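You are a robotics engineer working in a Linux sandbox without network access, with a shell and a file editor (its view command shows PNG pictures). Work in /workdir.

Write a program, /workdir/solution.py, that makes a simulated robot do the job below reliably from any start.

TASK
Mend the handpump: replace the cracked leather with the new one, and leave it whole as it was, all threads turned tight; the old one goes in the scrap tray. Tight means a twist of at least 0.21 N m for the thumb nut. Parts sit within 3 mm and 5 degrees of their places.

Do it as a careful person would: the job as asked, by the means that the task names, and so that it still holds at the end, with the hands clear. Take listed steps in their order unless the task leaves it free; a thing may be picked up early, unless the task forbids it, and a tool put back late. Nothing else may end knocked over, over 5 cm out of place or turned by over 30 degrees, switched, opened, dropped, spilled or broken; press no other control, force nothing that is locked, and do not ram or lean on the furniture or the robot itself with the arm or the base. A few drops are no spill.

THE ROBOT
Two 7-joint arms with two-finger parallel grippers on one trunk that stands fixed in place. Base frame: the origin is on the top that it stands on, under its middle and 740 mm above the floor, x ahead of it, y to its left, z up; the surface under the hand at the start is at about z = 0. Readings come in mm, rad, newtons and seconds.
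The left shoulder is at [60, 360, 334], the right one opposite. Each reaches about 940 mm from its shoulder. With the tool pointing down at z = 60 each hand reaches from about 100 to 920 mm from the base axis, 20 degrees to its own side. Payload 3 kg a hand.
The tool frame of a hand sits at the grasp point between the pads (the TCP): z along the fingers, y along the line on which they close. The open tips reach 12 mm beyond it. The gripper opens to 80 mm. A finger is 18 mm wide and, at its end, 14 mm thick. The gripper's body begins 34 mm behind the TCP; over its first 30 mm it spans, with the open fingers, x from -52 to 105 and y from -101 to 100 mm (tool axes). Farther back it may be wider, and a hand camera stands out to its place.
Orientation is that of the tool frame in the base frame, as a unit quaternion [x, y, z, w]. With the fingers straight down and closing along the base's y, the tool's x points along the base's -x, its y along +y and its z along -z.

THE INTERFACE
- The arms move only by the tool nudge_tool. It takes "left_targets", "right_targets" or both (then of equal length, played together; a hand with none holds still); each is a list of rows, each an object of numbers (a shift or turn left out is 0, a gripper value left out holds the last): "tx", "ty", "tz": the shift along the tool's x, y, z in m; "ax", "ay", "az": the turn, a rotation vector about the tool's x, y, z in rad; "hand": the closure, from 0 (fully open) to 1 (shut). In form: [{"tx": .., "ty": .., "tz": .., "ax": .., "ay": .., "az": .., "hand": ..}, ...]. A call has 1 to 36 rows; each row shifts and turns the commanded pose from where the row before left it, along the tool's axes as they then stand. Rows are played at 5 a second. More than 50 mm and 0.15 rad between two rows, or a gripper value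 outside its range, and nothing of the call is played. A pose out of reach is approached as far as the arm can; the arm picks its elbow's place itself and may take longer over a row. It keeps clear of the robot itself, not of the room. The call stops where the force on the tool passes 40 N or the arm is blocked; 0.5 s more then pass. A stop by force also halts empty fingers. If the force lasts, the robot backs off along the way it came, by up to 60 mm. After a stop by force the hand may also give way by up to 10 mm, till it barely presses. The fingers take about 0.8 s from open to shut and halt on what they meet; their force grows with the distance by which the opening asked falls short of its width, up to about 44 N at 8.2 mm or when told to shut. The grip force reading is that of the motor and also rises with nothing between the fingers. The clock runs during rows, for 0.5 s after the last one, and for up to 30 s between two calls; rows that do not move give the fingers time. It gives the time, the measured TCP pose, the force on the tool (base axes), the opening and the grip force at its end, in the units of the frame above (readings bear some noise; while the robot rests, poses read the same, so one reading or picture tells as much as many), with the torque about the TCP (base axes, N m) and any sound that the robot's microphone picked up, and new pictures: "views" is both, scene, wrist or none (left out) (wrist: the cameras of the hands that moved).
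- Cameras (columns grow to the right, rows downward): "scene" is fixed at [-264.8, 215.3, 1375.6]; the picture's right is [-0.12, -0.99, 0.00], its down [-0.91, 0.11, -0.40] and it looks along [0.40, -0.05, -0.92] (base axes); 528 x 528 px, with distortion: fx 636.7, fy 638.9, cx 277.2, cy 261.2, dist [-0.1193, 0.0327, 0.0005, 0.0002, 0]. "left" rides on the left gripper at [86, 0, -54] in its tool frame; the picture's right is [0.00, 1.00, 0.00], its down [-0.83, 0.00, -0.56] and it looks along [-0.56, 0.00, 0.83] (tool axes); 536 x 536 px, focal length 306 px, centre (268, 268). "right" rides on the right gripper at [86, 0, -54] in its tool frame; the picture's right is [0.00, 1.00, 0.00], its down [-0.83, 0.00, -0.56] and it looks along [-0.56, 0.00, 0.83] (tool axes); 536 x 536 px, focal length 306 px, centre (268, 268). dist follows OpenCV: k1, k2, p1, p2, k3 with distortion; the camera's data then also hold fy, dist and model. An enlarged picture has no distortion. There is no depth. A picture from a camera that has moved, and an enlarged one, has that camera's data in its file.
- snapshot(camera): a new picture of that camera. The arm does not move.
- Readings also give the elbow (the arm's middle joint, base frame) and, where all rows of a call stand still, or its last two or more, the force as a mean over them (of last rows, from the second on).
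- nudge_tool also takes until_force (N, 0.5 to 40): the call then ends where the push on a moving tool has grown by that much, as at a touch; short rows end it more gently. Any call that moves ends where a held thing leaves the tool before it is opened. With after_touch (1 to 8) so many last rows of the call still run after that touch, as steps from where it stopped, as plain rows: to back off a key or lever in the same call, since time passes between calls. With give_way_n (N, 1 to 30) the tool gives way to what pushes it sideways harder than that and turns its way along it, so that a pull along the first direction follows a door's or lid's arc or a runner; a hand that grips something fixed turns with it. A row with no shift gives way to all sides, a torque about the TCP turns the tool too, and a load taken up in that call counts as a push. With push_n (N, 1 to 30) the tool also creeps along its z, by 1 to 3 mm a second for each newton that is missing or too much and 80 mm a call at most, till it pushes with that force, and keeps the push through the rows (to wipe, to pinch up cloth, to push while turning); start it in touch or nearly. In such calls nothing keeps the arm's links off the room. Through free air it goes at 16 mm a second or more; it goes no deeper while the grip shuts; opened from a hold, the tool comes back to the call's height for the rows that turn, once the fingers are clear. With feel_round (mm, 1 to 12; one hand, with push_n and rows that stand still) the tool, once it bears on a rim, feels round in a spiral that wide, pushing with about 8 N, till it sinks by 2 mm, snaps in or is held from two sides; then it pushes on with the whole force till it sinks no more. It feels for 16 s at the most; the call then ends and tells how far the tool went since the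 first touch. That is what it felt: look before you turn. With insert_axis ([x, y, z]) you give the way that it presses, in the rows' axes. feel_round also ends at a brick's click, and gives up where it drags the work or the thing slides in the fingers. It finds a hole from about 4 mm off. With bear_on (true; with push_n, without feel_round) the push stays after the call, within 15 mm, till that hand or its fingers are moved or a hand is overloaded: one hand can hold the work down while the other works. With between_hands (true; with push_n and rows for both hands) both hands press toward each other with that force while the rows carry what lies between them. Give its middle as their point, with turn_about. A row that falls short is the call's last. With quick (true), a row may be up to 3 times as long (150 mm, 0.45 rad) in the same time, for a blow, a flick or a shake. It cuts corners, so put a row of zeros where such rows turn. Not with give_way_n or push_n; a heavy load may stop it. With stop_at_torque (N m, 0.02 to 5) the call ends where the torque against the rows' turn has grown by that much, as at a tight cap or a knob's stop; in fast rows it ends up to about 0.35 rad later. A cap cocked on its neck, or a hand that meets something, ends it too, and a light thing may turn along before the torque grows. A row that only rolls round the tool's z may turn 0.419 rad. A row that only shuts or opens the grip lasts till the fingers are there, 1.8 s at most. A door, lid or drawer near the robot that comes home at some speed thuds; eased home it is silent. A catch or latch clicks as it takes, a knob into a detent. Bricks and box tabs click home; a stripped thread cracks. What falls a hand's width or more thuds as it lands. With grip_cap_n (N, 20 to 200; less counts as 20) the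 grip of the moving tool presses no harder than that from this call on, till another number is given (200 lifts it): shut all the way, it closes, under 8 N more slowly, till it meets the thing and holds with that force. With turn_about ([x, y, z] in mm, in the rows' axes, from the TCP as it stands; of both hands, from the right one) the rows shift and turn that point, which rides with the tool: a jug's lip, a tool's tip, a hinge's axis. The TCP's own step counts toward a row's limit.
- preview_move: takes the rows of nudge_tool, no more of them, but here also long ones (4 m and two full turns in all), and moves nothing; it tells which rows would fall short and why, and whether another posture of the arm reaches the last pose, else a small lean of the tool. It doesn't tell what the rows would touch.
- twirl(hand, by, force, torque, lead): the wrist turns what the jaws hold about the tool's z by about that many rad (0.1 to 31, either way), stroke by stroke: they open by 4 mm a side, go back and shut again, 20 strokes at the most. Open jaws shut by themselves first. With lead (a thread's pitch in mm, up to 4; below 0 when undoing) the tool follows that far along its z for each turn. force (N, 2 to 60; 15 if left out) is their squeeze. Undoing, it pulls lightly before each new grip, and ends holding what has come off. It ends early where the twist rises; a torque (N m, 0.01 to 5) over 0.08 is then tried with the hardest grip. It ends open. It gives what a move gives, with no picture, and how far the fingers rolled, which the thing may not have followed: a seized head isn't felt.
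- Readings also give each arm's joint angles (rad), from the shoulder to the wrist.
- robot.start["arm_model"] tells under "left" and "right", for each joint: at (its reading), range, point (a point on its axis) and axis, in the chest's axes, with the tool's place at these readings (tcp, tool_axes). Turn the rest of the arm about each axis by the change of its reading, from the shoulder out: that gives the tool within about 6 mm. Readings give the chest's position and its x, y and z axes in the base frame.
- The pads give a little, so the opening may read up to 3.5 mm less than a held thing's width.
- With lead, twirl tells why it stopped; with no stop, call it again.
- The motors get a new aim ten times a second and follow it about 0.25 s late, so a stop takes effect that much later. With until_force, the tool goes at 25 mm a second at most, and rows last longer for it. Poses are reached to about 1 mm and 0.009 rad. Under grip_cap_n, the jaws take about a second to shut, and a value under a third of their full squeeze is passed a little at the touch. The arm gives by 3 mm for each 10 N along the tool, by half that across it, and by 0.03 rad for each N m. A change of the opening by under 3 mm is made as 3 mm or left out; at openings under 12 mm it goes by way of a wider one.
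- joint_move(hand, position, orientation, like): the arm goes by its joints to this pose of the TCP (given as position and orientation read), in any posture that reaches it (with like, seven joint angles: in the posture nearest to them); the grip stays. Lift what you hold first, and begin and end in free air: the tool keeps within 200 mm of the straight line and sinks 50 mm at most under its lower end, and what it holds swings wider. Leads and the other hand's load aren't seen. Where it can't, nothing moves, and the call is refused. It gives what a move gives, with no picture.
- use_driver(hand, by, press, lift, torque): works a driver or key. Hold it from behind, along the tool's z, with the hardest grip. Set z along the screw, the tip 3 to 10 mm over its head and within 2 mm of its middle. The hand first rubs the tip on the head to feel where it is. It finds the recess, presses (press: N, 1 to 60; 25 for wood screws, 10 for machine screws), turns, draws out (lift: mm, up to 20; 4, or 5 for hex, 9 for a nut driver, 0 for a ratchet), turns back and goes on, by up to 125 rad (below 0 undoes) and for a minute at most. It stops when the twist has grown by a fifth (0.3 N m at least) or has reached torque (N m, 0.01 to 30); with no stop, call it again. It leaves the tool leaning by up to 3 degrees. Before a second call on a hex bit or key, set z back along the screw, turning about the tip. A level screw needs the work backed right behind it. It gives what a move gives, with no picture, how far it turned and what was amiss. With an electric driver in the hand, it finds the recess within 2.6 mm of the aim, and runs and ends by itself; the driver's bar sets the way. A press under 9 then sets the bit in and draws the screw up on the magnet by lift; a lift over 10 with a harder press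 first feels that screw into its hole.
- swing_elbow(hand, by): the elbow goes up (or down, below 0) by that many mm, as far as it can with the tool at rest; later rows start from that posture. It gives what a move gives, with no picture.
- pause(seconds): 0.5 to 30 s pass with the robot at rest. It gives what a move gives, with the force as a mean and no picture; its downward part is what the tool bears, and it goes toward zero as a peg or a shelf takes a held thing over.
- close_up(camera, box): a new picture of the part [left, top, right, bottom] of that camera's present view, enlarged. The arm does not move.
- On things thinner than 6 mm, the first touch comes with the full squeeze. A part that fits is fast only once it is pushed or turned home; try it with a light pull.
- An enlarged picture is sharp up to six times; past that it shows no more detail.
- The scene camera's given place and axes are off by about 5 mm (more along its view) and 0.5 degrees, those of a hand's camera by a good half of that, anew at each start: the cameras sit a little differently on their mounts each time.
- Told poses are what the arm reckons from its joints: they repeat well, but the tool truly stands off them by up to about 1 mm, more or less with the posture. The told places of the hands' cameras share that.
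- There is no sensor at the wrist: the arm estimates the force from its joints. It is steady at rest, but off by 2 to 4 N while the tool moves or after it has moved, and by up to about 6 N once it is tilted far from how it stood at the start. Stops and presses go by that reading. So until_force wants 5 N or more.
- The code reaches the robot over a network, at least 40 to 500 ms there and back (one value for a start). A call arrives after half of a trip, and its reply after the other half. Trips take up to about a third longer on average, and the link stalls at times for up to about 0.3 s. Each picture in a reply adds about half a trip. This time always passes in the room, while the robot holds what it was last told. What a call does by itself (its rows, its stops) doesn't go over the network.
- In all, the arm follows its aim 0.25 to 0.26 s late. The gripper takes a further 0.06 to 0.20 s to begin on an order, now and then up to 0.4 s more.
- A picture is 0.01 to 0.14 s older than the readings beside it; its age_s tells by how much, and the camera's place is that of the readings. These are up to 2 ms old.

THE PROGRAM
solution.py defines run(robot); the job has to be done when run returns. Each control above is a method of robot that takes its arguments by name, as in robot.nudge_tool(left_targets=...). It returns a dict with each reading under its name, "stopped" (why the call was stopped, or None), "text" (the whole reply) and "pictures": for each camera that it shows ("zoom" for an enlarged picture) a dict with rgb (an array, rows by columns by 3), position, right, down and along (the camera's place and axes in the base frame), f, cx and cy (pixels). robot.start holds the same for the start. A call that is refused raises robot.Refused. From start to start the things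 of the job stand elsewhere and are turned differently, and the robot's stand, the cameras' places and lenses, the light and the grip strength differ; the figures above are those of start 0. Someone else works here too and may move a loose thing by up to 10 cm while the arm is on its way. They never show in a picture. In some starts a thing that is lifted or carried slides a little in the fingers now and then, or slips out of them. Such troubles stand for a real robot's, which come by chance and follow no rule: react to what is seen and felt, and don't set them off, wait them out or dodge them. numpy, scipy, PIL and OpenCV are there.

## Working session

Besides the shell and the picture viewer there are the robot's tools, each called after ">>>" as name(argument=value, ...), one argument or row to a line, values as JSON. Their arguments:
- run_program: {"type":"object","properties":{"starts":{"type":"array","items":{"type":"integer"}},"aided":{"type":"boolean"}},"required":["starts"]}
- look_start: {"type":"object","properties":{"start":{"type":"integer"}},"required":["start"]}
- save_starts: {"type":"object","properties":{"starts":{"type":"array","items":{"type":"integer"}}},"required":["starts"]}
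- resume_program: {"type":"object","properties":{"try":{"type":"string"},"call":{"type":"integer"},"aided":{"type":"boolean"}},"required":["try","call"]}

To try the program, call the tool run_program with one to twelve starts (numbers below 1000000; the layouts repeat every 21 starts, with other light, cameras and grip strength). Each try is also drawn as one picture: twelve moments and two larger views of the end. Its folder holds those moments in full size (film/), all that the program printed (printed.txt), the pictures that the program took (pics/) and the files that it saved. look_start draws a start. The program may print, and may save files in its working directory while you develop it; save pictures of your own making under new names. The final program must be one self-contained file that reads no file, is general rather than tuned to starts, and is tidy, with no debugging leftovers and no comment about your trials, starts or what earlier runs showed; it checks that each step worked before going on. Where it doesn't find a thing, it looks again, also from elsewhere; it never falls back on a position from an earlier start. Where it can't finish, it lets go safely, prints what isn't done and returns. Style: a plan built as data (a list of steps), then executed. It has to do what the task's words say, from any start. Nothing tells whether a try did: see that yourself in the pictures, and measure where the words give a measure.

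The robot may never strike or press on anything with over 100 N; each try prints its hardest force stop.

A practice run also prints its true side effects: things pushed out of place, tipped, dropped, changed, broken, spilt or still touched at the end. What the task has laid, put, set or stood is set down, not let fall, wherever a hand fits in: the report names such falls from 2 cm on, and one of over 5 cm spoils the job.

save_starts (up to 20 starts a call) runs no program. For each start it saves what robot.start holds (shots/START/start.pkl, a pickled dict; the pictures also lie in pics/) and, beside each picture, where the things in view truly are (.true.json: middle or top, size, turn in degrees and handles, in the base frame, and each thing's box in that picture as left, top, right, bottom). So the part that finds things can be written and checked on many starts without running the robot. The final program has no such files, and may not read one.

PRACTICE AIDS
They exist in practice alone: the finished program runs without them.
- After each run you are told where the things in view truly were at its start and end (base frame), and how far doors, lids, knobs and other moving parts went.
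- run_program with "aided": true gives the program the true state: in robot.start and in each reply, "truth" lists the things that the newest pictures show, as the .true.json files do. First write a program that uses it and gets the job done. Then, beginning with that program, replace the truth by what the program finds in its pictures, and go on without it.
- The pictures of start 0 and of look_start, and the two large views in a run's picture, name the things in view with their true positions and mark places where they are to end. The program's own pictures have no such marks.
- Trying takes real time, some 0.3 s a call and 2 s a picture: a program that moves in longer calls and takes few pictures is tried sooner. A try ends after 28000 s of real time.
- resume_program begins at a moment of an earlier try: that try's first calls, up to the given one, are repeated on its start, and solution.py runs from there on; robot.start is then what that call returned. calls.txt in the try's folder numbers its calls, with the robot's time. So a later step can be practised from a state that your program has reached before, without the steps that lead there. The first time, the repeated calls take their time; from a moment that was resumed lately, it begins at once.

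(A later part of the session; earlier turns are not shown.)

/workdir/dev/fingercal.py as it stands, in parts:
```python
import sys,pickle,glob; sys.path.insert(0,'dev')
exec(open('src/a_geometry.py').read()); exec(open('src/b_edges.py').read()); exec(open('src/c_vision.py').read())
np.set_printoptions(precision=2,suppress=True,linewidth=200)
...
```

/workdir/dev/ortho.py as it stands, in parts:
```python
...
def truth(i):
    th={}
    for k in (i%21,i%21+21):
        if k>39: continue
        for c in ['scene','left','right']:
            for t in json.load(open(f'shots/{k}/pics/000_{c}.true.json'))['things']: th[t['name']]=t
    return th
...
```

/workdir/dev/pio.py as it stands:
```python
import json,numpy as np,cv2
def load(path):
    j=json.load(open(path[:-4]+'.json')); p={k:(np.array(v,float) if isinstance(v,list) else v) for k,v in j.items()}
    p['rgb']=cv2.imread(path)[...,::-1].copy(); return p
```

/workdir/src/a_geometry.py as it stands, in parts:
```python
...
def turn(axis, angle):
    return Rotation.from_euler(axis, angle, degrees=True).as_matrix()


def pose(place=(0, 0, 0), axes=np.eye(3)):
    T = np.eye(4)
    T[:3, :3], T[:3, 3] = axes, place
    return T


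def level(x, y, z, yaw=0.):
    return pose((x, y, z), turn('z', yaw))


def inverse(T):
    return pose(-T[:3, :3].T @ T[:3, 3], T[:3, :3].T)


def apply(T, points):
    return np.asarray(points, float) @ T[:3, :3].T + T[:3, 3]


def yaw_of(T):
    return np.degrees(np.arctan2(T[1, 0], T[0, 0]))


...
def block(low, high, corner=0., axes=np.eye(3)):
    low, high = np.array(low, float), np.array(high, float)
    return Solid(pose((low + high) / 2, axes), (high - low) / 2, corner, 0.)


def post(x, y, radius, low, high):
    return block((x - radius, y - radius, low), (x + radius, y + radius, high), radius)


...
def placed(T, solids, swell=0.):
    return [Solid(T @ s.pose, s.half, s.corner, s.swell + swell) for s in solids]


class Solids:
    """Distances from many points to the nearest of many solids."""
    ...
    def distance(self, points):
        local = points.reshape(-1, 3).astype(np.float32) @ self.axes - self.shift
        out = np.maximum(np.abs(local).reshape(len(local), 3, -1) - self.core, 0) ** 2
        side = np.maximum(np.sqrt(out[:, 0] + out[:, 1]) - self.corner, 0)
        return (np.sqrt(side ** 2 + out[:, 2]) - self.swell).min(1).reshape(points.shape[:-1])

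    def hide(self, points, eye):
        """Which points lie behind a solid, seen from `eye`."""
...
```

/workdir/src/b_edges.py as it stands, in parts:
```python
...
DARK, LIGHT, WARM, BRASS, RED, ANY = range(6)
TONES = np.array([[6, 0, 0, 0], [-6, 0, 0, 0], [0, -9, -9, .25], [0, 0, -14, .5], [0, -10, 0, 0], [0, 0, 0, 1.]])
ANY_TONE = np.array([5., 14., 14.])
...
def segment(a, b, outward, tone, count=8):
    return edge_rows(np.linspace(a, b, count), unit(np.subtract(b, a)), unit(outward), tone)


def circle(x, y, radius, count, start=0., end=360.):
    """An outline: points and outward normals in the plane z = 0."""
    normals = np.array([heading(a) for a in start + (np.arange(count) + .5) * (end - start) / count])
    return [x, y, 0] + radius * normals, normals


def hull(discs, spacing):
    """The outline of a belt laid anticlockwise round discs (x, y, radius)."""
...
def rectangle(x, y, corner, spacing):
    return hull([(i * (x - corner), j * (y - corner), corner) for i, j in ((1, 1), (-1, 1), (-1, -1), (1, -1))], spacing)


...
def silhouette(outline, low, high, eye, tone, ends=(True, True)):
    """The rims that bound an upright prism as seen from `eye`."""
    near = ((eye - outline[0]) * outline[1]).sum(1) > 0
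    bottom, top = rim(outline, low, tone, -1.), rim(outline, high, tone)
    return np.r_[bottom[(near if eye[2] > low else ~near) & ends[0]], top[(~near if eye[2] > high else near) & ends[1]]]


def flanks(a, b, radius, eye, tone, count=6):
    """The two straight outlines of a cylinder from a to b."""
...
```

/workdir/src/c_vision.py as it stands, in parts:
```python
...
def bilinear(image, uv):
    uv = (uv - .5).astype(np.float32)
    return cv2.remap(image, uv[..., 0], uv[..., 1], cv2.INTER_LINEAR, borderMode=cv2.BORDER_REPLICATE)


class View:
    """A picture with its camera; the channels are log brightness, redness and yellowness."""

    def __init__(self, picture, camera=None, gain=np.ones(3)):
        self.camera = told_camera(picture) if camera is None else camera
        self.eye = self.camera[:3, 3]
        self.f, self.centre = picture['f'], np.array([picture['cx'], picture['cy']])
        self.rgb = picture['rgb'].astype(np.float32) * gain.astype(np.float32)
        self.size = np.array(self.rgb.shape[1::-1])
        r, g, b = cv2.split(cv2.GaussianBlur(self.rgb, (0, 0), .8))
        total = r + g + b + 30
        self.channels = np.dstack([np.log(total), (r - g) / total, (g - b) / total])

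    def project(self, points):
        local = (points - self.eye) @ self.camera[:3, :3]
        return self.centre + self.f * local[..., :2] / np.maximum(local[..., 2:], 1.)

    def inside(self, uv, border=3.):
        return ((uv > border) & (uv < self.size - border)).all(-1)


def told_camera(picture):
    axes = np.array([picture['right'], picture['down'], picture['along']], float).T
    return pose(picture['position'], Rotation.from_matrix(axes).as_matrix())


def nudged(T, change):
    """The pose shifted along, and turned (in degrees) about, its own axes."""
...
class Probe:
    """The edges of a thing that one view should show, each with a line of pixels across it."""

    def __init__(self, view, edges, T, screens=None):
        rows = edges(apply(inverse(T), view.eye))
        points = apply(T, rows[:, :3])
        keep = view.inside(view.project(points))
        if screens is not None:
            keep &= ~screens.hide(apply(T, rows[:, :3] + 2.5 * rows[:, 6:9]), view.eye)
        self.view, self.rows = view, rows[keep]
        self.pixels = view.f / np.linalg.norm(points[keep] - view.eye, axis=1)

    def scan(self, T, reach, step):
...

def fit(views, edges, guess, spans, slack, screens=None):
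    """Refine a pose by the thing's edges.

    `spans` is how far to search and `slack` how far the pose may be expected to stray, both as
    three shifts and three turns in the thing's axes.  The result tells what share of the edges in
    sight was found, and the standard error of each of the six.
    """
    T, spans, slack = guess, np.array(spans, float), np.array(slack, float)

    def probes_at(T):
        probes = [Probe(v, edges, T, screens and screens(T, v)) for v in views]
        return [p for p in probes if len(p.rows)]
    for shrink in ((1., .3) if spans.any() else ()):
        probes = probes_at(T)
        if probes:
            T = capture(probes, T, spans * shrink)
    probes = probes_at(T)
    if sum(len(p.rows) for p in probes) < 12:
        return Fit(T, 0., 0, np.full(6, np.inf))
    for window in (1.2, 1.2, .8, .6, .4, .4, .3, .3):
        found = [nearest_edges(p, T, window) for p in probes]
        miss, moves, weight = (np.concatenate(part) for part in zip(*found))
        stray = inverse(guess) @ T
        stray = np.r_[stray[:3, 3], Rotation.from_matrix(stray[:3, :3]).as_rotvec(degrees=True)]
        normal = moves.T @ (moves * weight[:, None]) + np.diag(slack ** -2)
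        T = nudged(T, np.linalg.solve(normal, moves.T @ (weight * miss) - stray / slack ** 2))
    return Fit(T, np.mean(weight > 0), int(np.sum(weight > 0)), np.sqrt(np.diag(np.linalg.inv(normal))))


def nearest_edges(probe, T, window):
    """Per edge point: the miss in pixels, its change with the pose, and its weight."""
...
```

```bash
cd /workdir; python3 - <<'E'
import re
s=open('src/c_vision.py').read()
s=s.replace('''    def __init__(self, picture, camera=None, gain=np.ones(3)):
        self.camera = told_camera(picture) if camera is None else camera
        self.eye = self.camera[:3, 3]
        self.f, self.centre = picture['f'], np.array([picture['cx'], picture['cy']])
        self.rgb = picture['rgb'].astype(np.float32) * gain.astype(np.float32)
        self.size = np.array(self.rgb.shape[1::-1])
        r, g, b = cv2.split(cv2.GaussianBlur(self.rgb, (0, 0), .8))
''','''    def __init__(self, picture, mount_error=np.eye(4), screens=()):
        axes = np.array([picture['right'], picture['down'], picture['along']], float).T
        self.camera = pose(picture['position'], Rotation.from_matrix(axes).as_matrix()) @ mount_error
        self.eye, self.screens = self.camera[:3, 3], list(screens)
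        self.f, self.centre = picture['f'], np.array([picture['cx'], picture['cy']])
        self.size = np.array(picture['rgb'].shape[1::-1])
        r, g, b = cv2.split(cv2.GaussianBlur(picture['rgb'].astype(np.float32), (0, 0), .8))
''')
s=s.replace('''

def told_camera(picture):
    axes = np.array([picture['right'], picture['down'], picture['along']], float).T
    return pose(picture['position'], Rotation.from_matrix(axes).as_matrix())
''','''
    def sees(self, points, solids):
        seen = self.inside(self.project(points))
        if self.screens + solids:
            seen[seen] = ~Solids(self.screens + solids).hide(points[seen], self.eye)
        return seen

    def from_above(self, corner, step):
        """The homography from the cells of a level grid to this picture."""
        lens = np.array([[self.f, 0, self.centre[0] - .5], [0, self.f, self.centre[1] - .5], [0, 0, 1]])
        return lens @ self.camera[:3, :3].T @ np.c_[[step, 0, 0], [0, step, 0], corner - self.eye]
''')
s=s.replace('''    def __init__(self, view, edges, T, screens=None):
        rows = edges(apply(inverse(T), view.eye))
        points = apply(T, rows[:, :3])
        keep = view.inside(view.project(points))
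        if screens is not None:
            keep &= ~screens.hide(apply(T, rows[:, :3] + 2.5 * rows[:, 6:9]), view.eye)
        self.view, self.rows = view, rows[keep]
        self.pixels = view.f / np.linalg.norm(points[keep] - view.eye, axis=1)
''','''    def __init__(self, view, kind, T, others):
        rows = kind.edges(apply(inverse(T), view.eye))
        rows = rows[view.sees(apply(T, rows[:, :3] + 2.5 * rows[:, 6:9]), placed(T, kind.solids) + others)]
        self.view, self.rows = view, rows
        self.pixels = view.f / np.linalg.norm(apply(T, rows[:, :3]) - view.eye, axis=1)
''')
s=s.replace("def fit(views, edges, guess, spans, slack, screens=None):","def fit(views, kind, guess, spans, slack, others=()):")
s=s.replace("Probe(v, edges, T, screens and screens(T, v))","Probe(v, kind, T, list(others))")
s+='''

def search(views, kind, low, high, z, step=5.):
    """Poses of an upright thing between two corners of the bench, the likeliest first."""
    shape = tuple(int(n) + 1 for n in (np.subtract(high, low) / step))
    rows = kind.edges(1e6 * UP)
    rows = rows[np.linspace(0, len(rows) - 1, min(len(rows), 44)).astype(int)]
    outward = rows[:, 6:9] * [kind.margin, kind.margin, 0] / np.sqrt(.5)
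    yaws = np.arange(0, kind.period, 7.5)
    score = np.zeros((len(yaws), shape[1], shape[0]), np.float32)
    for view, tone in itertools.product(views, set(rows[:, 9])):
        image = cv2.GaussianBlur(view.channels @ TONES[int(tone), :3].astype(np.float32), (0, 0), 1.)
        for (k, yaw), i in itertools.product(enumerate(yaws), np.flatnonzero(rows[:, 9] == tone)):
            outer, inner = (cv2.warpPerspective(image, view.from_above(apply(level(*low, z, yaw), p), step), shape,
                                                flags=cv2.WARP_INVERSE_MAP | cv2.INTER_NEAREST, borderValue=np.nan)
                            for p in (rows[i, :3] + outward[i], rows[i, :3] - outward[i]))
            rise = np.clip(outer - inner, -1, 1.25) - .25
            np.add(score[k], rise, out=score[k], where=np.isfinite(rise))
    best = score.max(0)
    rows_, columns = np.nonzero((best == cv2.dilate(best, np.ones((9, 9)))) & (best > .15 * len(rows)))
    return [level(low[0] + step * c, low[1] + step * r, z, yaws[score[:, r, c].argmax()])
            for r, c in sorted(zip(rows_, columns), key=lambda cell: -best[cell])]
'''
open('src/c_vision.py','w').write(s)
E
cat > src/d_things.py <<'E'


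# -------------------------------------------------------------------------------------- the things

# Each thing has its origin under its middle.  The x of the base, the pump and the leathers runs
# from stud to stud; their y points to the pump's lever and to the hinge of the leather's flap.
STUDS = (-62., 62.)
LEATHER_SEAT, PUMP_SEAT, NUT_SEAT, STUD_TOP, TRAY_FLOOR = 70., 74., 79., 95., 4.
PLATE = hull([(62, 0, 15.5), (0, 0, 30), (-62, 0, 15.5), (0, 0, 30)], 6.)
BOARD = rectangle(100, 60, 2., 10.)
TRAY_RIM = rectangle(100, 55, 9., 10.)
SHEET = pose((0, -29, 132), turn('x', -27))

# solids: what it fills; balls: the same for a carried thing; period: the turn that leaves its
# outline the same; margin: how far on either side of an edge the coarse search compares colours.
Kind = namedtuple('Kind', 'edges solids balls period margin', defaults=((), (), 180., 6.))


def plate_solids(low, high):
    flank = [Solid(level(i * 28.9, j * 8.2, (low + high) / 2, -i * j * 13.5), np.array([31, 14, (high - low) / 2]), 0., 0.)
             for i in (1, -1) for j in (1, -1)]
    return flank + [block((-77.5, -15.5, low), (77.5, 15.5, high), 15.5), post(0, 0, 30, low, high)]


def base_edges(eye):
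    bolts = [silhouette(circle(i * 88, j * 47.5, 4.6, 8), 24, 28, eye, DARK) for i in (1, -1) for j in (1, -1)]
    studs = [flanks((x, 0, 81), (x, 0, 92), 4., eye, ANY) for x in STUDS]
    return np.concatenate([silhouette(BOARD, 0, 22, eye, WARM), *bolts, *studs])


def pump_edges(eye):
    holes = [rim((circle(x, 0, 5., 12)[0], -circle(x, 0, 5., 12)[1]), 5, ANY) for x in STUDS]
    return np.concatenate([silhouette(PLATE, 0, 5, eye, BRASS), *holes,
                           silhouette(circle(0, 0, 26.5, 30), 98, 113, eye, BRASS),
                           flanks((0, 0, 15), (0, 0, 90), 22., eye, BRASS, 10),
                           flanks((0, 0, 141), (0, 48, 149), 4., eye, ANY),
                           flanks((0, 56, 150), (0, 97, 156), 8., eye, ANY),
                           flanks((0, -30, 86), (0, -62, 86), 8., eye, BRASS)])


def leather_edges(tone):
    def edges(eye):
        holes = [rim((circle(x, 0, 5., 12)[0], -circle(x, 0, 5., 12)[1]), 4, tone) for x in STUDS]
        return np.concatenate([silhouette(PLATE, 0, 4, eye, tone), *holes,
                               silhouette(circle(0, 0, 11., 16), 4, 21, eye, ANY, (False, True))])
    return edges


def nut_edges(eye):
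    return np.concatenate([silhouette(circle(0, 0, 13.7, 28), 7, 21, eye, DARK),
                           flanks((0, 0, 9), (0, 0, 19), 13.7, eye, DARK, 4),
                           flanks((0, 0, 1), (0, 0, 5), 8.2, eye, DARK, 3)])


def tray_edges(eye):
    return silhouette(TRAY_RIM, 0, 32, eye, RED)


def leaflet_edges(_):
    corners = apply(SHEET, [(-210, 0, 149), (-210, 0, -149), (210, 0, -149), (210, 0, 149)])
    outward = [(-1, 0, 1), (0, -1, 1), (1, 0, 1)]
    return np.concatenate([segment(a, b, n, LIGHT, 26)[1:-1] for a, b, n in zip(corners, corners[1:], outward)])


def finger_edges(width):
    def edges(_):
        rows = []
        for s in (1, -1):
            def at(x, y, z):
                return x, s * (width / 2 + y), z
            rows += [segment(at(9, 2.5, 8.3), at(9, 8, 8.3), (1, 0, 1), ANY),
                     segment(at(-9, 2, -6.15), at(-9, 8, -6.15), (-1, 0, -1), ANY),
                     segment(at(9, 9, 6.5), at(9, 9, -4.5), (0, s, 0), DARK, 12),
                     segment(at(6, 8.3, -6.3), at(-7, 8.3, -6.3), (0, s, 0), DARK, 12),
                     segment(at(9, 14.15, 6.5), at(9, 14.15, -4.5), (0, s, 0), ANY)]
        return np.concatenate(rows)
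    return edges


def hand_solids(width):
    """What of a hand stands in its own camera's way."""
    half = width / 2
    pads = [block((-9.5, s * (half + 7) - 7.7, -7), (9.5, s * (half + 7) + 7.7, 9)) for s in (1, -1)]
    fingers = [rod((0, s * (half + 11), -6), (0, s * (half + 34), -40), 12.5) for s in (1, -1)]
    return pads + fingers + [block((-22, -100, -90), (22, 100, -33))]


PLATE_BALLS = [(x, 0, 6, r) for x, r in ((-62, 18), (-35, 24), (0, 31), (35, 24), (62, 18))]
LEATHER_SOLIDS = plate_solids(0, 4) + [post(0, 0, 11, 4, 22)]

BASE = Kind(base_edges, [block((-100, -60, 0), (100, 60, 22.5)), post(0, 0, 36, 22, 34), post(0, 0, 25, 24, 62),
                         *plate_solids(60, 70), *[post(x, 0, 4, 70, STUD_TOP) for x in STUDS]], margin=8.)
PUMP = Kind(pump_edges,
            plate_solids(0, 5) + [post(0, 0, 22.5, 5, 98), post(0, 0, 26.5, 98, 113), post(0, 0, 18, 113, 120),
                                  block((-5, -8, 115), (5, 24, 147)), rod((0, -8, 140), (0, 54, 150), 4.),
                                  rod((0, 52, 149), (0, 101, 156.5), 8.), rod((0, 0, 86), (0, -74, 86), 8.),
                                  rod((0, -66, 90), (0, -73, 60), 8.5)],
            PLATE_BALLS + [(0, 0, z, 29) for z in (35, 70, 105)] + [(0, y, 140 + .15 * y, 16) for y in (0, 30, 60, 90)]
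            + [(0, -45, 86, 14), (0, -70, 76, 20)], 360.)
NEW_LEATHER = Kind(leather_edges(WARM), LEATHER_SOLIDS, PLATE_BALLS)
OLD_LEATHER = Kind(leather_edges(DARK), LEATHER_SOLIDS, PLATE_BALLS)
NUT = Kind(nut_edges, [post(0, 0, 8.3, 0, 7), post(0, 0, 14, 7, 21)], [(0, 0, 11, 18)], 1., 5.)
TRAY = Kind(tray_edges, [block((-100, -55, 0), (100, 55, TRAY_FLOOR), 9.)]
            + [block((-95, s * 53.5 - 1.5, 0), (95, s * 53.5 + 1.5, 32)) for s in (1, -1)]
            + [block((s * 98.5 - 1.5, -50, 0), (s * 98.5 + 1.5, 50, 32)) for s in (1, -1)], margin=8.)
LEAFLET = Kind(leaflet_edges, [Solid(SHEET, np.array([210, 1, 149.]), 0., 0.), block((-210, -25, 0), (210, 97, 130))],
               period=360., margin=12.)

BENCH = block((-2000, -2000, -500), (2000, 2000, 0))
WALLS = [block((630, -2000, 0), (1500, 2000, 2000)), block((-2000, -1500, 0), (2000, -545, 2000))]
MAST = [post(0, 0, 46, 0, 85), block((-100, -26, 84), (74, 26, 110)), rod((-8, 0, 100), (-190, 0, 860), 20),
        block((-260, -110, 800), (-50, 110, 1000))]


def foot_solids(y):
    return [block((-95, y - 97, 0), (134, y + 97, 25), 45), block((-85, y - 80, 0), (128, y + 80, 90), 55),
            post(60, y, 62, 0, 300)]
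E
cat > dev/vis.py <<'E'
import sys,pickle,glob,time; sys.path.insert(0,'/workdir/dev')
for f in sorted(glob.glob('/workdir/src/[a-d]_*.py')): exec(compile(open(f).read(),f,'exec'))
from pio import load
from ortho import truth
np.set_printoptions(precision=2,suppress=True,linewidth=200)
def layout(i):
    th=truth(i); x,y,_=th['brass pump']['centre']; x-=11
    extra={1:(185,143,-94),9:(289,223,-69),19:(228,203,-57)}
    f=lambda t:level(*t['centre'][:2],0,t['yaw'])
    tray=f(th['scrap tray']) if 'scrap tray' in th else level(*extra[i%21][:2],0,extra[i%21][2])
    return dict(base=level(x,y,0,-90),tray=tray,new=f(th['new leather']),leaflet=f(th['pump leaflet']))
def mount(i,side):
    s=pickle.load(open(f'/workdir/shots/{i}/start.pkl','rb'))
    T=pose(s[side+'_position'],Rotation.from_quat(s[side+'_orientation']).as_matrix()); v=View(s['pictures'][side])
    f=fit([v],Kind(finger_edges(80)),T,[9,9,9,0,0,0],[3,3,3,.3,.3,.3])
    return inverse(f.pose@inverse(T)@v.camera)@v.camera@np.eye(4) if 0 else inverse(v.camera)@T@inverse(f.pose)@v.camera, inverse(v.camera)@T
def view(path,mt,w=80):
    p=load(path); v0=View(p); v=View(p,mt[0],placed(v0.camera@mt[1],hand_solids(w))); v.rgb=p['rgb']; return v
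def draw(v,items,K=1.5):
    im=cv2.resize(v.rgb[...,::-1].copy(),None,fx=K,fy=K,interpolation=cv2.INTER_CUBIC)
    for kind,T,others in items:
        pr=Probe(v,kind,T,others)
        if not len(pr.rows): continue
        m,_,w=nearest_edges(pr,T,.4)
        for uv,ww in zip(v.project(apply(T,pr.rows[:,:3])),w): cv2.circle(im,tuple(int(a*16) for a in uv*K-.5),20,(0,255,0) if ww>0 else (255,0,255),-1,cv2.LINE_AA,4)
    return im
def sheet(ims,cols,path='/workdir/dev/v.jpg'):
    ims=ims+[0*ims[0]]*(-len(ims)%cols)
    cv2.imwrite(path,np.vstack([np.hstack(ims[i:i+cols]) for i in range(0,len(ims),cols)]))
def diff(A,B,period=360):
    return np.r_[(A[:3,3]-B[:3,3]),(yaw_of(A)-yaw_of(B)+period/2)%period-period/2]
E
cat > dev/t1.py <<'E'
exec(open('/workdir/dev/vis.py').read())
for i in (1,2,3,5,6,9,13,15,16,17,18,19):
    Ly=layout(i); vs=[view(f'dev/keep/008_start{i}/pics/002_{s}.png',mount(i,s)) for s in SIDES]
    B=Ly['base']; on=placed(B@pose((0,0,74)),PUMP.solids)+sum([placed(B@pose((x,0,79)),NUT.solids) for x in STUDS],[])
    for name,kind in (('base',BASE),('tray',TRAY),('new',NEW_LEATHER),('leaflet',LEAFLET)):
        t=time.time(); c=search(vs,kind,(-100,-480),(600,480),0); t1=time.time()-t; out=[]
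        for T in c[:3]:
            f=fit(vs,kind,T,[9,9,0,0,0,7],[8,8,.01,.01,.01,6],on if name=='base' else []); out.append('%s %.2f %d'%(diff(f.pose,Ly[name],kind.period)[[0,1,3]].round(1),f.share,f.count))
        print(i,name,'%.1f %.1f'%(t1,time.time()-t-t1),len(c),out)
E
python3 dev/t1.py
```

```text
1 base 1.5 0.4 18 ['[-2.2  0.4 -0.7] 0.51 86', '[ -3.8 212.8  -3.1] 0.30 58', '[ -2.  107.1   0.8] 0.21 40']
1 tray 2.4 0.3 19 ['[1.8 2.9 0.2] 0.51 55', '[   6.7 -213.5    3.8] 0.45 55', '[ -1.3 -50.1   0.5] 0.30 37']
1 new 1.5 0.3 8 ['[-2.2  0.8 -0.2] 0.78 80', '[ 95.9 178.3  80.4] 0.30 59', '[ 93.  311.1  83.7] 0.12 24']
1 leaflet 2.9 0.2 185 ['[ 0.2  1.5 -0.3] 0.91 63', '[-137.1  291.9   55.4] 0.27 28', '[-170.4  200.1   48.8] 0.21 23']
2 base 1.5 0.3 16 ['[-0.2  1.7 -0.6] 0.66 103', '[ 33.  210.2  11.9] 0.28 47', '[ 21.9 247.1  13.8] 0.25 40']
2 tray 1.4 0.2 18 ['[-0.3  4.2 -0.2] 0.60 59', '[ -28.5 -201.4  -11.9] 0.39 48', '[ -36.9 -270.7  -19.4] 0.14 16']
2 new 1.4 0.3 6 ['[0.1 1.9 0.7] 0.69 107', '[152.6 345.9  60. ] 0.14 26', '[141.8 406.1  66.7] 0.18 26']
2 leaflet 2.9 0.2 197 ['[-492.6   -5.2  -52.4] 0.30 20', '[-514.6  289.5   86. ] 0.37 25', '[-500.5    6.4  -55.4] 0.50 33']
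3 base 1.8 0.3 11 ['[-1.2 -1.3  0.7] 0.59 91', '[145.5 305.5  31.6] 0.36 50', '[-44.8 -42.6 -88.5] 0.20 41']
3 tray 1.4 0.2 10 ['[1.3 1.4 0.4] 0.56 43', '[-138.2 -303.4  -30.8] 0.46 57', '[-138.5 -263.2  -30.4] 0.32 40']
3 new 1.7 0.2 8 ['[ 0.3 -2.6 -0.6] 0.80 115', '[268.4 456.9  47.7] 0.19 26', '[292.7 522.7 -28.2] 0.25 27']
3 leaflet 2.7 0.2 195 ['[4.2 0.1 0.6] 0.66 41', '[-518.9  341.4   67.2] 0.36 24', '[-492.   384.4   56.2] 0.23 16']
5 base 1.6 0.3 15 ['[179.2 171.8 -23.5] 0.35 71', '[ 1.7 -0.2  0.3] 0.68 101', '[156.6 119.9 -23.4] 0.19 43']
5 tray 1.4 0.2 15 ['[ 3.4 -0.3  0.4] 0.65 72', '[ 3.5 -0.3  0.3] 0.63 70', '[-173.2 -169.6   24.3] 0.44 54']
5 new 1.4 0.2 10 ['[2.8 1.8 0.1] 0.64 89', '[ 401.7 -277.4   32.9] 0.34 33', '[339.7 309.4 -16.6] 0.15 29']
5 leaflet 3.2 0.4 190 ['[2.8 0.2 0.2] 0.75 59', '[-396.1  423.7   83.3] 0.18 13', '[-423.7  459.1   72.3] 0.45 31']
6 base 1.6 0.3 17 ['[-1.9 -1.1  0.2] 0.58 90', '[100.9 310.3 -27.6] 0.31 46', '[-39.5 -36.6  85.8] 0.27 53']
6 tray 2.5 0.3 21 ['[ 2.1 -1.4  0.5] 0.54 44', '[ -96.9 -315.    27.8] 0.48 59', '[-60.5 -19.4 -89.7] 0.20 17']
6 new 1.6 0.2 10 ['[-2.9 -1.   0.4] 0.72 84', '[247.2 -86.1 -64.1] 0.29 30', '[ 247.5 -112.9  -59.8] 0.32 32']
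6 leaflet 3.3 0.2 209 ['[0.3 0.7 1.4] 0.52 49', '[  85.5   43.1 -104.6] 0.48 37', '[  62.9   22.8 -110.7] 0.23 18']
9 base 1.5 0.3 23 ['[-1.6  1.2 -0.4] 0.39 51', '[101.5 195.   20.9] 0.16 28', '[-39.7 -39.2 -90. ] 0.24 40']
9 tray 1.3 0.2 16 ['[ 0.5  1.1 -0.3] 0.59 55', '[ -97.5 -189.5  -20.5] 0.49 49', '[-26.4 -56.6  89.1] 0.30 29']
9 new 1.2 0.2 4 ['[-0.3  2.1  0.2] 0.78 76', '[ 167.3 -318.6   22.8] 0.32 32', '[ 183.9 -205.2   21.8] 0.35 34']
9 leaflet 3.0 0.2 189 ['[ 0.3  1.4 -0.1] 0.71 45', '[-278.6  570.7   75.4] 0.20 11', '[34.9 -2.9  6.9] 0.24 15']
13 base 1.3 0.2 12 ['[-0.4  2.7  0.2] 0.74 114', '[ 56.8 306.1 -35.9] 0.25 38', '[-42.1 -39.4 -88.2] 0.22 43']
13 tray 0.8 0.1 16 ['[0.8 1.3 0. ] 0.54 44', '[ -50.7 -301.3   35.9] 0.48 60', '[ -63.4 -381.4   24.9] 0.15 16']
13 new 0.9 0.1 14 ['[-0.3  2.4  0.3] 0.80 114', '[ -1.7 447.8  60.3] 0.20 29', '[ 12.8 495.1 -19.2] 0.13 14']
13 leaflet 1.6 0.1 207 ['[-399.9  224.3  -62. ] 0.42 28', '[-367.9  498.5   95.4] 0.42 31', '[-415.2  509.7   78.8] 0.43 29']
15 base 0.8 0.2 8 ['[0.7 2.5 0.1] 0.82 115', '[105.9 272.4  15.7] 0.33 42', '[-13.7 118.2  23.2] 0.25 34']
15 tray 0.8 0.1 21 ['[ -98.5 -267.6  -14.8] 0.52 65', '[1.2 2.1 0.4] 0.44 31', '[1.2 2.1 0.4] 0.46 32']
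15 new 1.1 0.3 12 ['[1.3 0.7 0.1] 0.87 170', '[-60.4 167.2 -73. ] 0.28 56', '[-62.9 245.2 -17.1] 0.20 40']
15 leaflet 2.8 0.3 183 ['[ 2.7  1.6 -0.5] 0.75 79', '[-443.5  207.4   83. ] 0.54 39', '[34.9 -2.7  1.2] 0.34 34']
16 base 1.6 0.3 8 ['[-0.7  1.1  0. ] 0.84 118', '[171.2 257.5 -30.3] 0.41 53', '[-8.5 99.9 16.1] 0.12 18']
16 tray 1.5 0.2 14 ['[-166.6 -253.    30.1] 0.53 66', '[ 3.   0.8 -0.5] 0.67 46', '[-211.3 -302.5  -59.7] 0.18 22']
16 new 1.5 0.2 14 ['[-0.7 -1.5  0.4] 0.83 124', '[ 246.9 -144.2   24.2] 0.33 32', '[ 30.  224.3  10.7] 0.29 58']
16 leaflet 2.9 0.2 215 ['[ 0.9 -0.9  0.5] 0.76 63', '[-410.3  305.5   97.2] 0.54 38', '[50.8 -7.7  8.6] 0.17 13']
17 base 1.4 0.3 14 ['[-0.9 -0.5 -0.2] 0.77 114', '[140.4 297.9  11.8] 0.29 47', '[-37.7 -35.8  85.4] 0.27 53']
17 tray 1.4 0.2 16 ['[-0.1  0.9  0.7] 0.38 32', '[-141.5 -294.5  -14.2] 0.27 34', '[-182.2 -245.4   80.4] 0.25 31']
17 new 1.3 0.2 10 ['[-2.4  0.2  0.3] 0.68 99', '[240.4 452.2 -37.8] 0.24 32', '[315.4 435.9 -27.7] 0.13 19']
17 leaflet 2.8 0.2 189 ['[ 0.2 -0.8 -0.1] 0.94 58', '[-385.7  517.6   90.2] 0.46 32', '[-362.2  554.4  107. ] 0.23 16']
18 base 1.4 0.3 11 ['[-1.  -0.5  0.9] 0.63 97', '[181.3 183.4  -2.3] 0.17 31', '[-42.  -38.   89.3] 0.20 41']
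18 tray 1.5 0.3 11 ['[-1.3  0.9 -0.4] 0.49 49', '[-174.  -178.4    2.2] 0.48 60', '[-174.3 -129.9    2.5] 0.30 37']
18 new 1.3 0.3 8 ['[-0.7 -0.4  0.8] 0.82 112', '[232.1 391.8 -17.6] 0.18 36', '[177.1 364.7  77.8] 0.15 30']
18 leaflet 2.4 0.2 207 ['[-391.3  345.4   93. ] 0.42 33', '[-478.7   42.6  -79.6] 0.33 22', '[-498.4  316.3   62.4] 0.12 8']
19 base 1.4 0.3 11 ['[2.3 2.3 0.2] 0.64 107', '[ 40.9 276.5  33.7] 0.18 33', '[107.1 176.6  33.1] 0.10 23']
19 tray 1.4 0.2 14 ['[1.4 3.  0.5] 0.38 37', '[ -33.8 -272.1  -33.1] 0.55 68', '[64.3 -8.1 86.7] 0.12 12']
19 new 1.3 0.3 9 ['[0.4 3.6 0.4] 0.91 89', '[  0.1 248.5 -68.8] 0.21 42', '[-25.  501.4 -42.4] 0.30 50']
19 leaflet 2.9 0.2 189 ['[2.7 2.1 0.2] 0.86 62', '[-498.4  430.9   75.4] 0.23 8', '[14.7 87.8  0. ] 0.46 32']
```

```bash
cd /workdir; python3 - <<'E'
s=open('src/b_edges.py').read()
s=s.replace("[0, -9, -9, .25], [0, 0, -14, .5], [0, -10, 0, 0]","[0, -3, -15, .25], [0, 0, -14, .5], [0, -9, 13, .15]")
open('src/b_edges.py','w').write(s)
E
cat > dev/t1.py <<'E'
exec(open('/workdir/dev/vis.py').read())
ims=[]
for i in (1,2,3,5,6,9,13,15,16,17,18,19):
    Ly=layout(i); vs=[view(f'dev/keep/008_start{i}/pics/002_{s}.png',mount(i,s)) for s in SIDES]
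    B=Ly['base']; on=placed(B@pose((0,0,74)),PUMP.solids)+sum([placed(B@pose((x,0,79)),NUT.solids) for x in STUDS],[])
    known=MAST+foot_solids(360)+foot_solids(-360); items=[]; line=[]
    for name,kind in (('base',BASE),('tray',TRAY),('new',NEW_LEATHER),('leaflet',LEAFLET)):
        t=time.time(); c=search(vs,kind,(-100,-480),(600,480),0); t1=time.time()-t; out=[]
        pts=kind.edges(1e6*UP)[:,:3]*[.85,.85,1]; S=Solids(known)
        c=[T for T in c if (S.distance(apply(T,pts))>0).mean()>.95]; fs=[]
        for T in c[:4]:
            f=fit(vs,kind,T,[9,9,0,0,0,7],[8,8,.01,.01,.01,6],known+(on if name=='base' else [])); fs.append(f); out.append('%.2f %d'%(f.share,f.count))
        k=np.argmax([f.share*f.count for f in fs]); f=fs[k]
        line.append('%s %s #%d %s'%(name[:4],diff(f.pose,Ly[name],kind.period)[[0,1,3]].round(0),k,'|'.join(out)))
        items.append((kind,f.pose,known+(on if name=='base' else [])))
        known=known+placed(f.pose,kind.solids)+(on if name=='base' else [])
    print(i,*line,sep='  ')
    if i in (2,13,18): ims+=[draw(v,items,1.2) for v in vs]
sheet(ims,3)
E
python3 dev/t1.py
```

```text
1  base [-1. -0.  1.] #0 0.54 91|0.33 64|0.26 51|0.35 73  tray [2. 2. 0.] #0 0.50 53|0.22 24|0.22 26|0.23 22  new [-2.  1. -0.] #0 0.82 81  leaf [ 0.  2. -0.] #0 0.91 63|0.27 24|0.20 18|0.63 31
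2  base [-1.  0.  1.] #0 0.67 103|0.27 46|0.17 29|0.31 59  tray [-0.  4. -0.] #0 0.66 58|0.26 25|0.24 20|0.33 32  new [0. 2. 1.] #0 0.86 100  leaf [2. 1. 0.] #3 0.46 17|0.26 9|0.47 14|0.81 64
3  base [-1. -1.  1.] #0 0.62 96|0.35 49|0.29 56|0.24 43  tray [1. 1. 0.] #0 0.53 40|0.38 28|0.34 21|0.40 33  new [ 0. -3. -1.] #0 0.80 115|0.32 42  leaf [4. 0. 1.] #0 0.65 41|0.46 12|0.27 9|0.50 22
5  base [ 2. -1.  0.] #0 0.62 93|0.37 75|0.18 42|0.11 25  tray [ 3. -0.  0.] #0 0.71 77|0.24 28|0.25 29|0.36 36  new [3. 2. 0.] #0 0.73 78|0.31 30|0.31 30|0.26 25  leaf [3. 0. 0.] #0 0.75 59|0.11 5|0.60 26|0.09 10
6  base [-2. -1.  0.] #0 0.66 101|0.32 47|0.34 55|0.21 31  tray [ 2. -1.  0.] #0 0.54 44|0.42 23|0.15 14|0.23 22  new [-3. -1.  0.] #0 0.77 82|0.32 32|0.37 37|0.32 42  leaf [0. 1. 1.] #0 0.52 49|0.48 37|0.23 18|0.00 0
9  base [-1. -1.  0.] #0 0.55 71|0.16 28|0.27 43|0.12 14  tray [ 0.  1. -0.] #0 0.61 55|0.34 28|0.24 23|0.38 20  new [-0.  2.  0.] #0 0.79 77|0.35 35|0.27 26|0.37 36  leaf [ 0.  1. -0.] #0 0.71 45|0.39 15|0.24 15|0.36 8
13  base [-0.  3.  0.] #0 0.72 112|0.25 37|0.24 44|0.31 61  tray [1. 1. 0.] #0 0.54 44|0.19 18|0.36 22|0.27 22  new [-0.  2.  0.] #0 0.88 109|0.33 21|0.24 24|0.34 33  leaf [-368.  492.   95.] #1 0.54 19|0.57 24|0.03 1|0.47 18
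15  base [0. 3. 0.] #0 0.82 116|0.32 40|0.22 34|0.13 21  tray [1. 2. 0.] #0 0.46 33|0.34 26|0.32 23|0.31 22  new [1. 1. 0.] #0 0.89 174|0.18 22|0.34 46  leaf [ 3.  2. -1.] #0 0.75 79|0.89 39|0.34 34|0.00 0
16  base [-1.  1.  0.] #0 0.84 119|0.35 45|0.18 23|0.13 22  tray [ 3.  1. -1.] #0 0.67 46|0.67 46|0.67 46|0.67 46  new [-0. -1.  0.] #0 0.85 126|0.29 28|0.36 35|0.24 33  leaf [ 1. -1.  1.] #0 0.76 63|0.81 35|0.17 13|0.00 0
17  base [-2. -0.  0.] #0 0.88 131|0.30 48|0.19 28|0.36 57  tray [-0.  1.  1.] #0 0.40 34|0.29 28|0.29 27|0.31 21  new [-2.  0.  0.] #0 0.73 99|0.27 17|0.33 26|0.31 20  leaf [ 0. -1. -0.] #0 0.94 58|0.66 29|0.35 18|0.84 36
18  base [ 1. -0.  0.] #0 0.62 96|0.30 55|0.27 50|0.13 25  tray [-1.  1. -0.] #0 0.52 50|0.32 35|0.23 26|0.32 25  new [-1. -0.  1.] #0 0.83 114  leaf [-391.  346.   93.] #0 0.60 28|0.42 18|0.20 5|0.27 9
19  base [2. 2. 0.] #0 0.64 106|0.18 33|0.20 41|0.10 22  tray [1. 3. 0.] #0 0.39 38|0.18 18|0.27 30|0.24 21  new [0. 4. 0.] #0 0.92 90|0.33 32|0.32 29  leaf [3. 2. 0.] #0 0.86 61|0.20 8|0.46 32|0.37 19
```

View /workdir/dev/v.jpg

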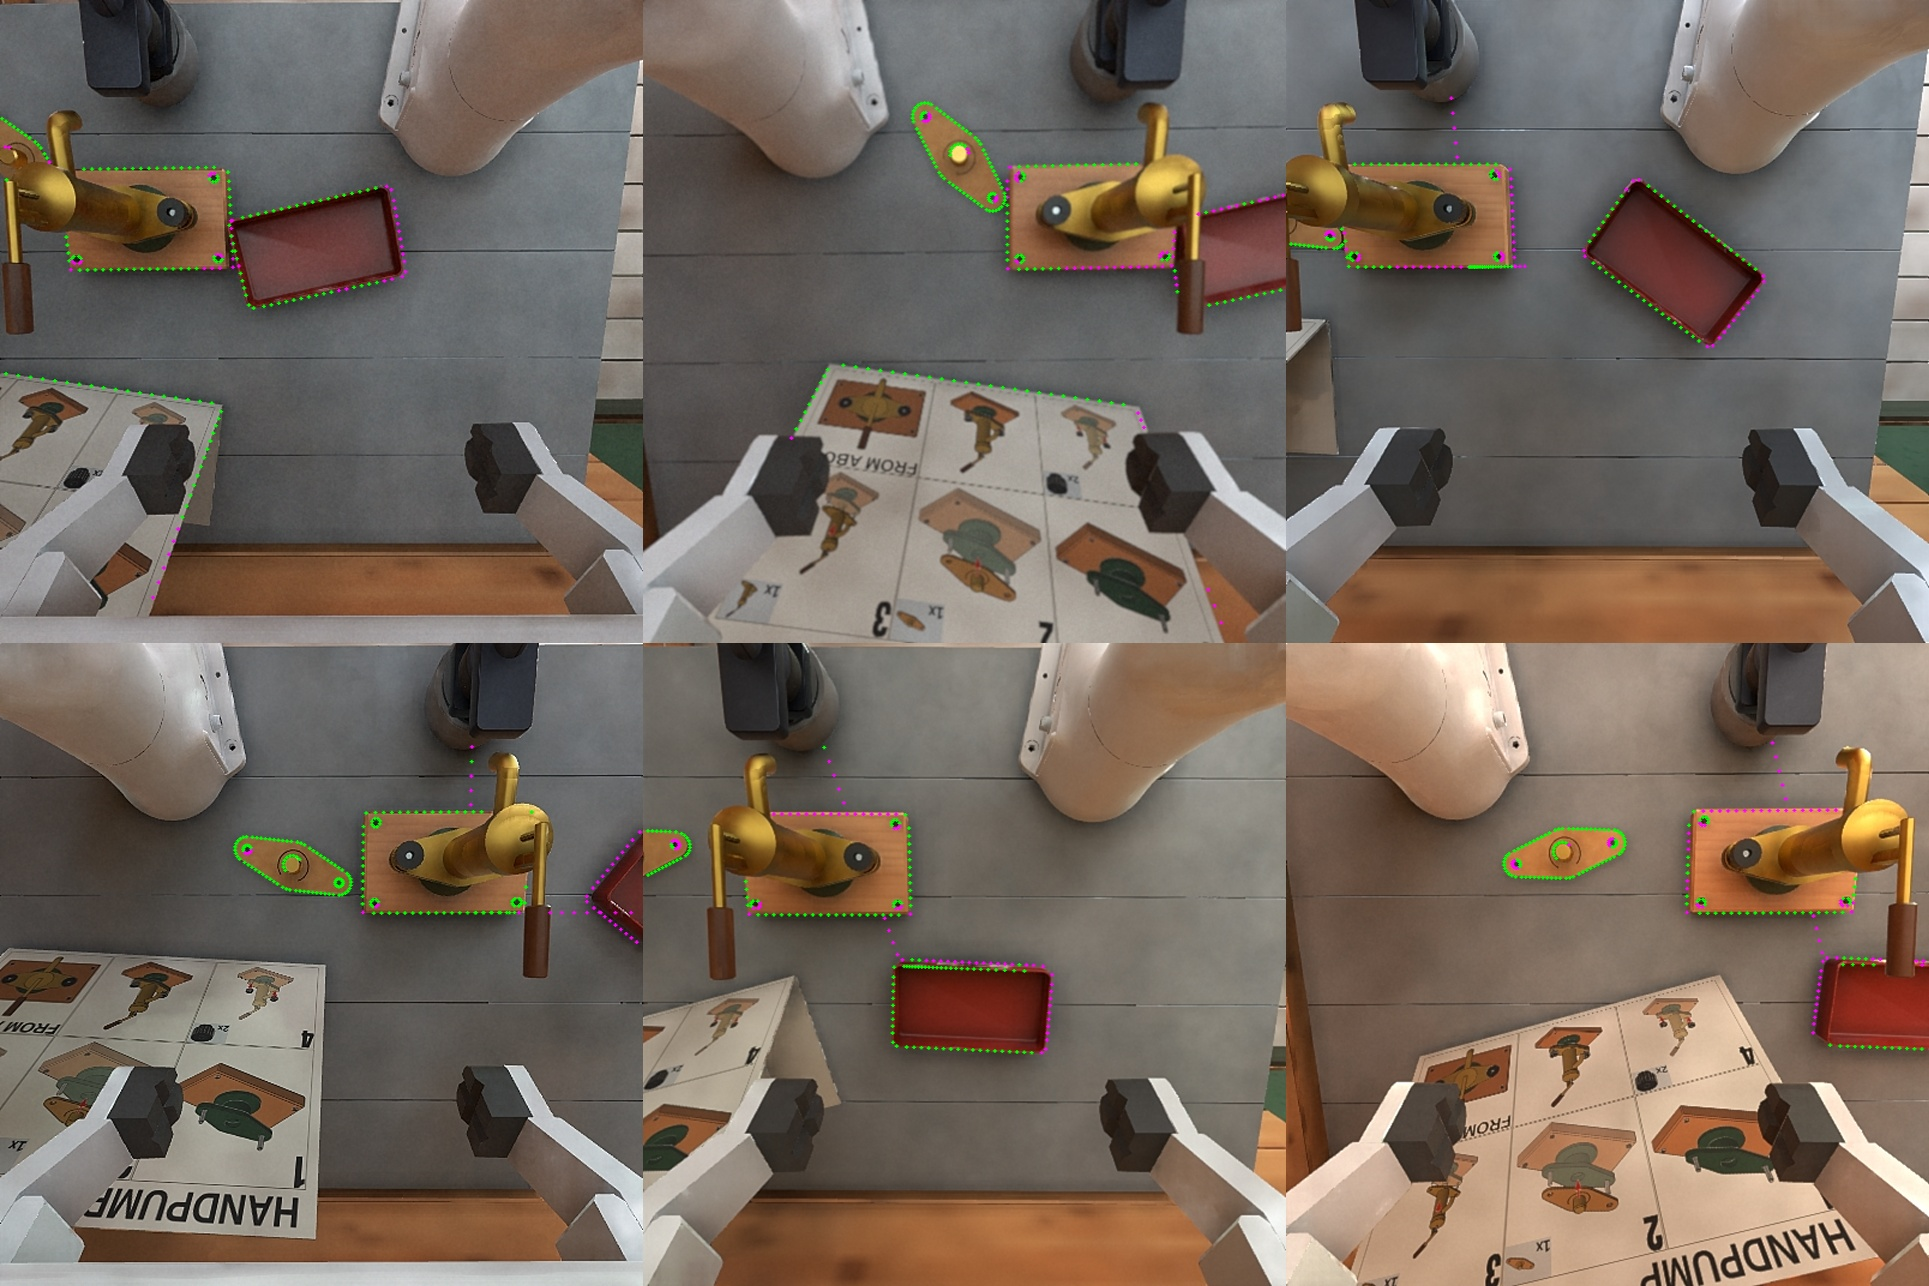

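```bash
cd /workdir; cat > dev/t2.py <<'E'
exec(open('/workdir/dev/vis.py').read())
ims=[]
for i in (18,6,16,15):
    Ly=layout(i); v=view(f'dev/keep/008_start{i}/pics/002_right.png',mount(i,'right'))
    f=fit([v],LEAFLET,Ly['leaflet'],[5,5,0,0,0,2],[8,8,.01,.01,.01,6])
    X,Z=np.meshgrid(np.arange(-220,220,.5),np.arange(160,-160,-.5))
    uv=v.project(apply(f.pose@SHEET,np.stack([X,0*X,Z],-1))); im=bilinear(v.rgb[...,::-1].copy(),uv)
    for x in range(-200,201,50): cv2.line(im,(2*(x+220),0),(2*(x+220),640),(255,128,0),1); cv2.putText(im,str(x),(2*(x+220),12),0,.45,(0,255,0))
    for z in range(-150,151,50): cv2.line(im,(0,2*(160-z)),(880,2*(160-z)),(255,128,0),1); cv2.putText(im,str(z),(0,2*(160-z)),0,.45,(0,255,0))
    ims.append(im)
sheet(ims,2)
E
python3 dev/t2.py
```

```text
(no output)
```

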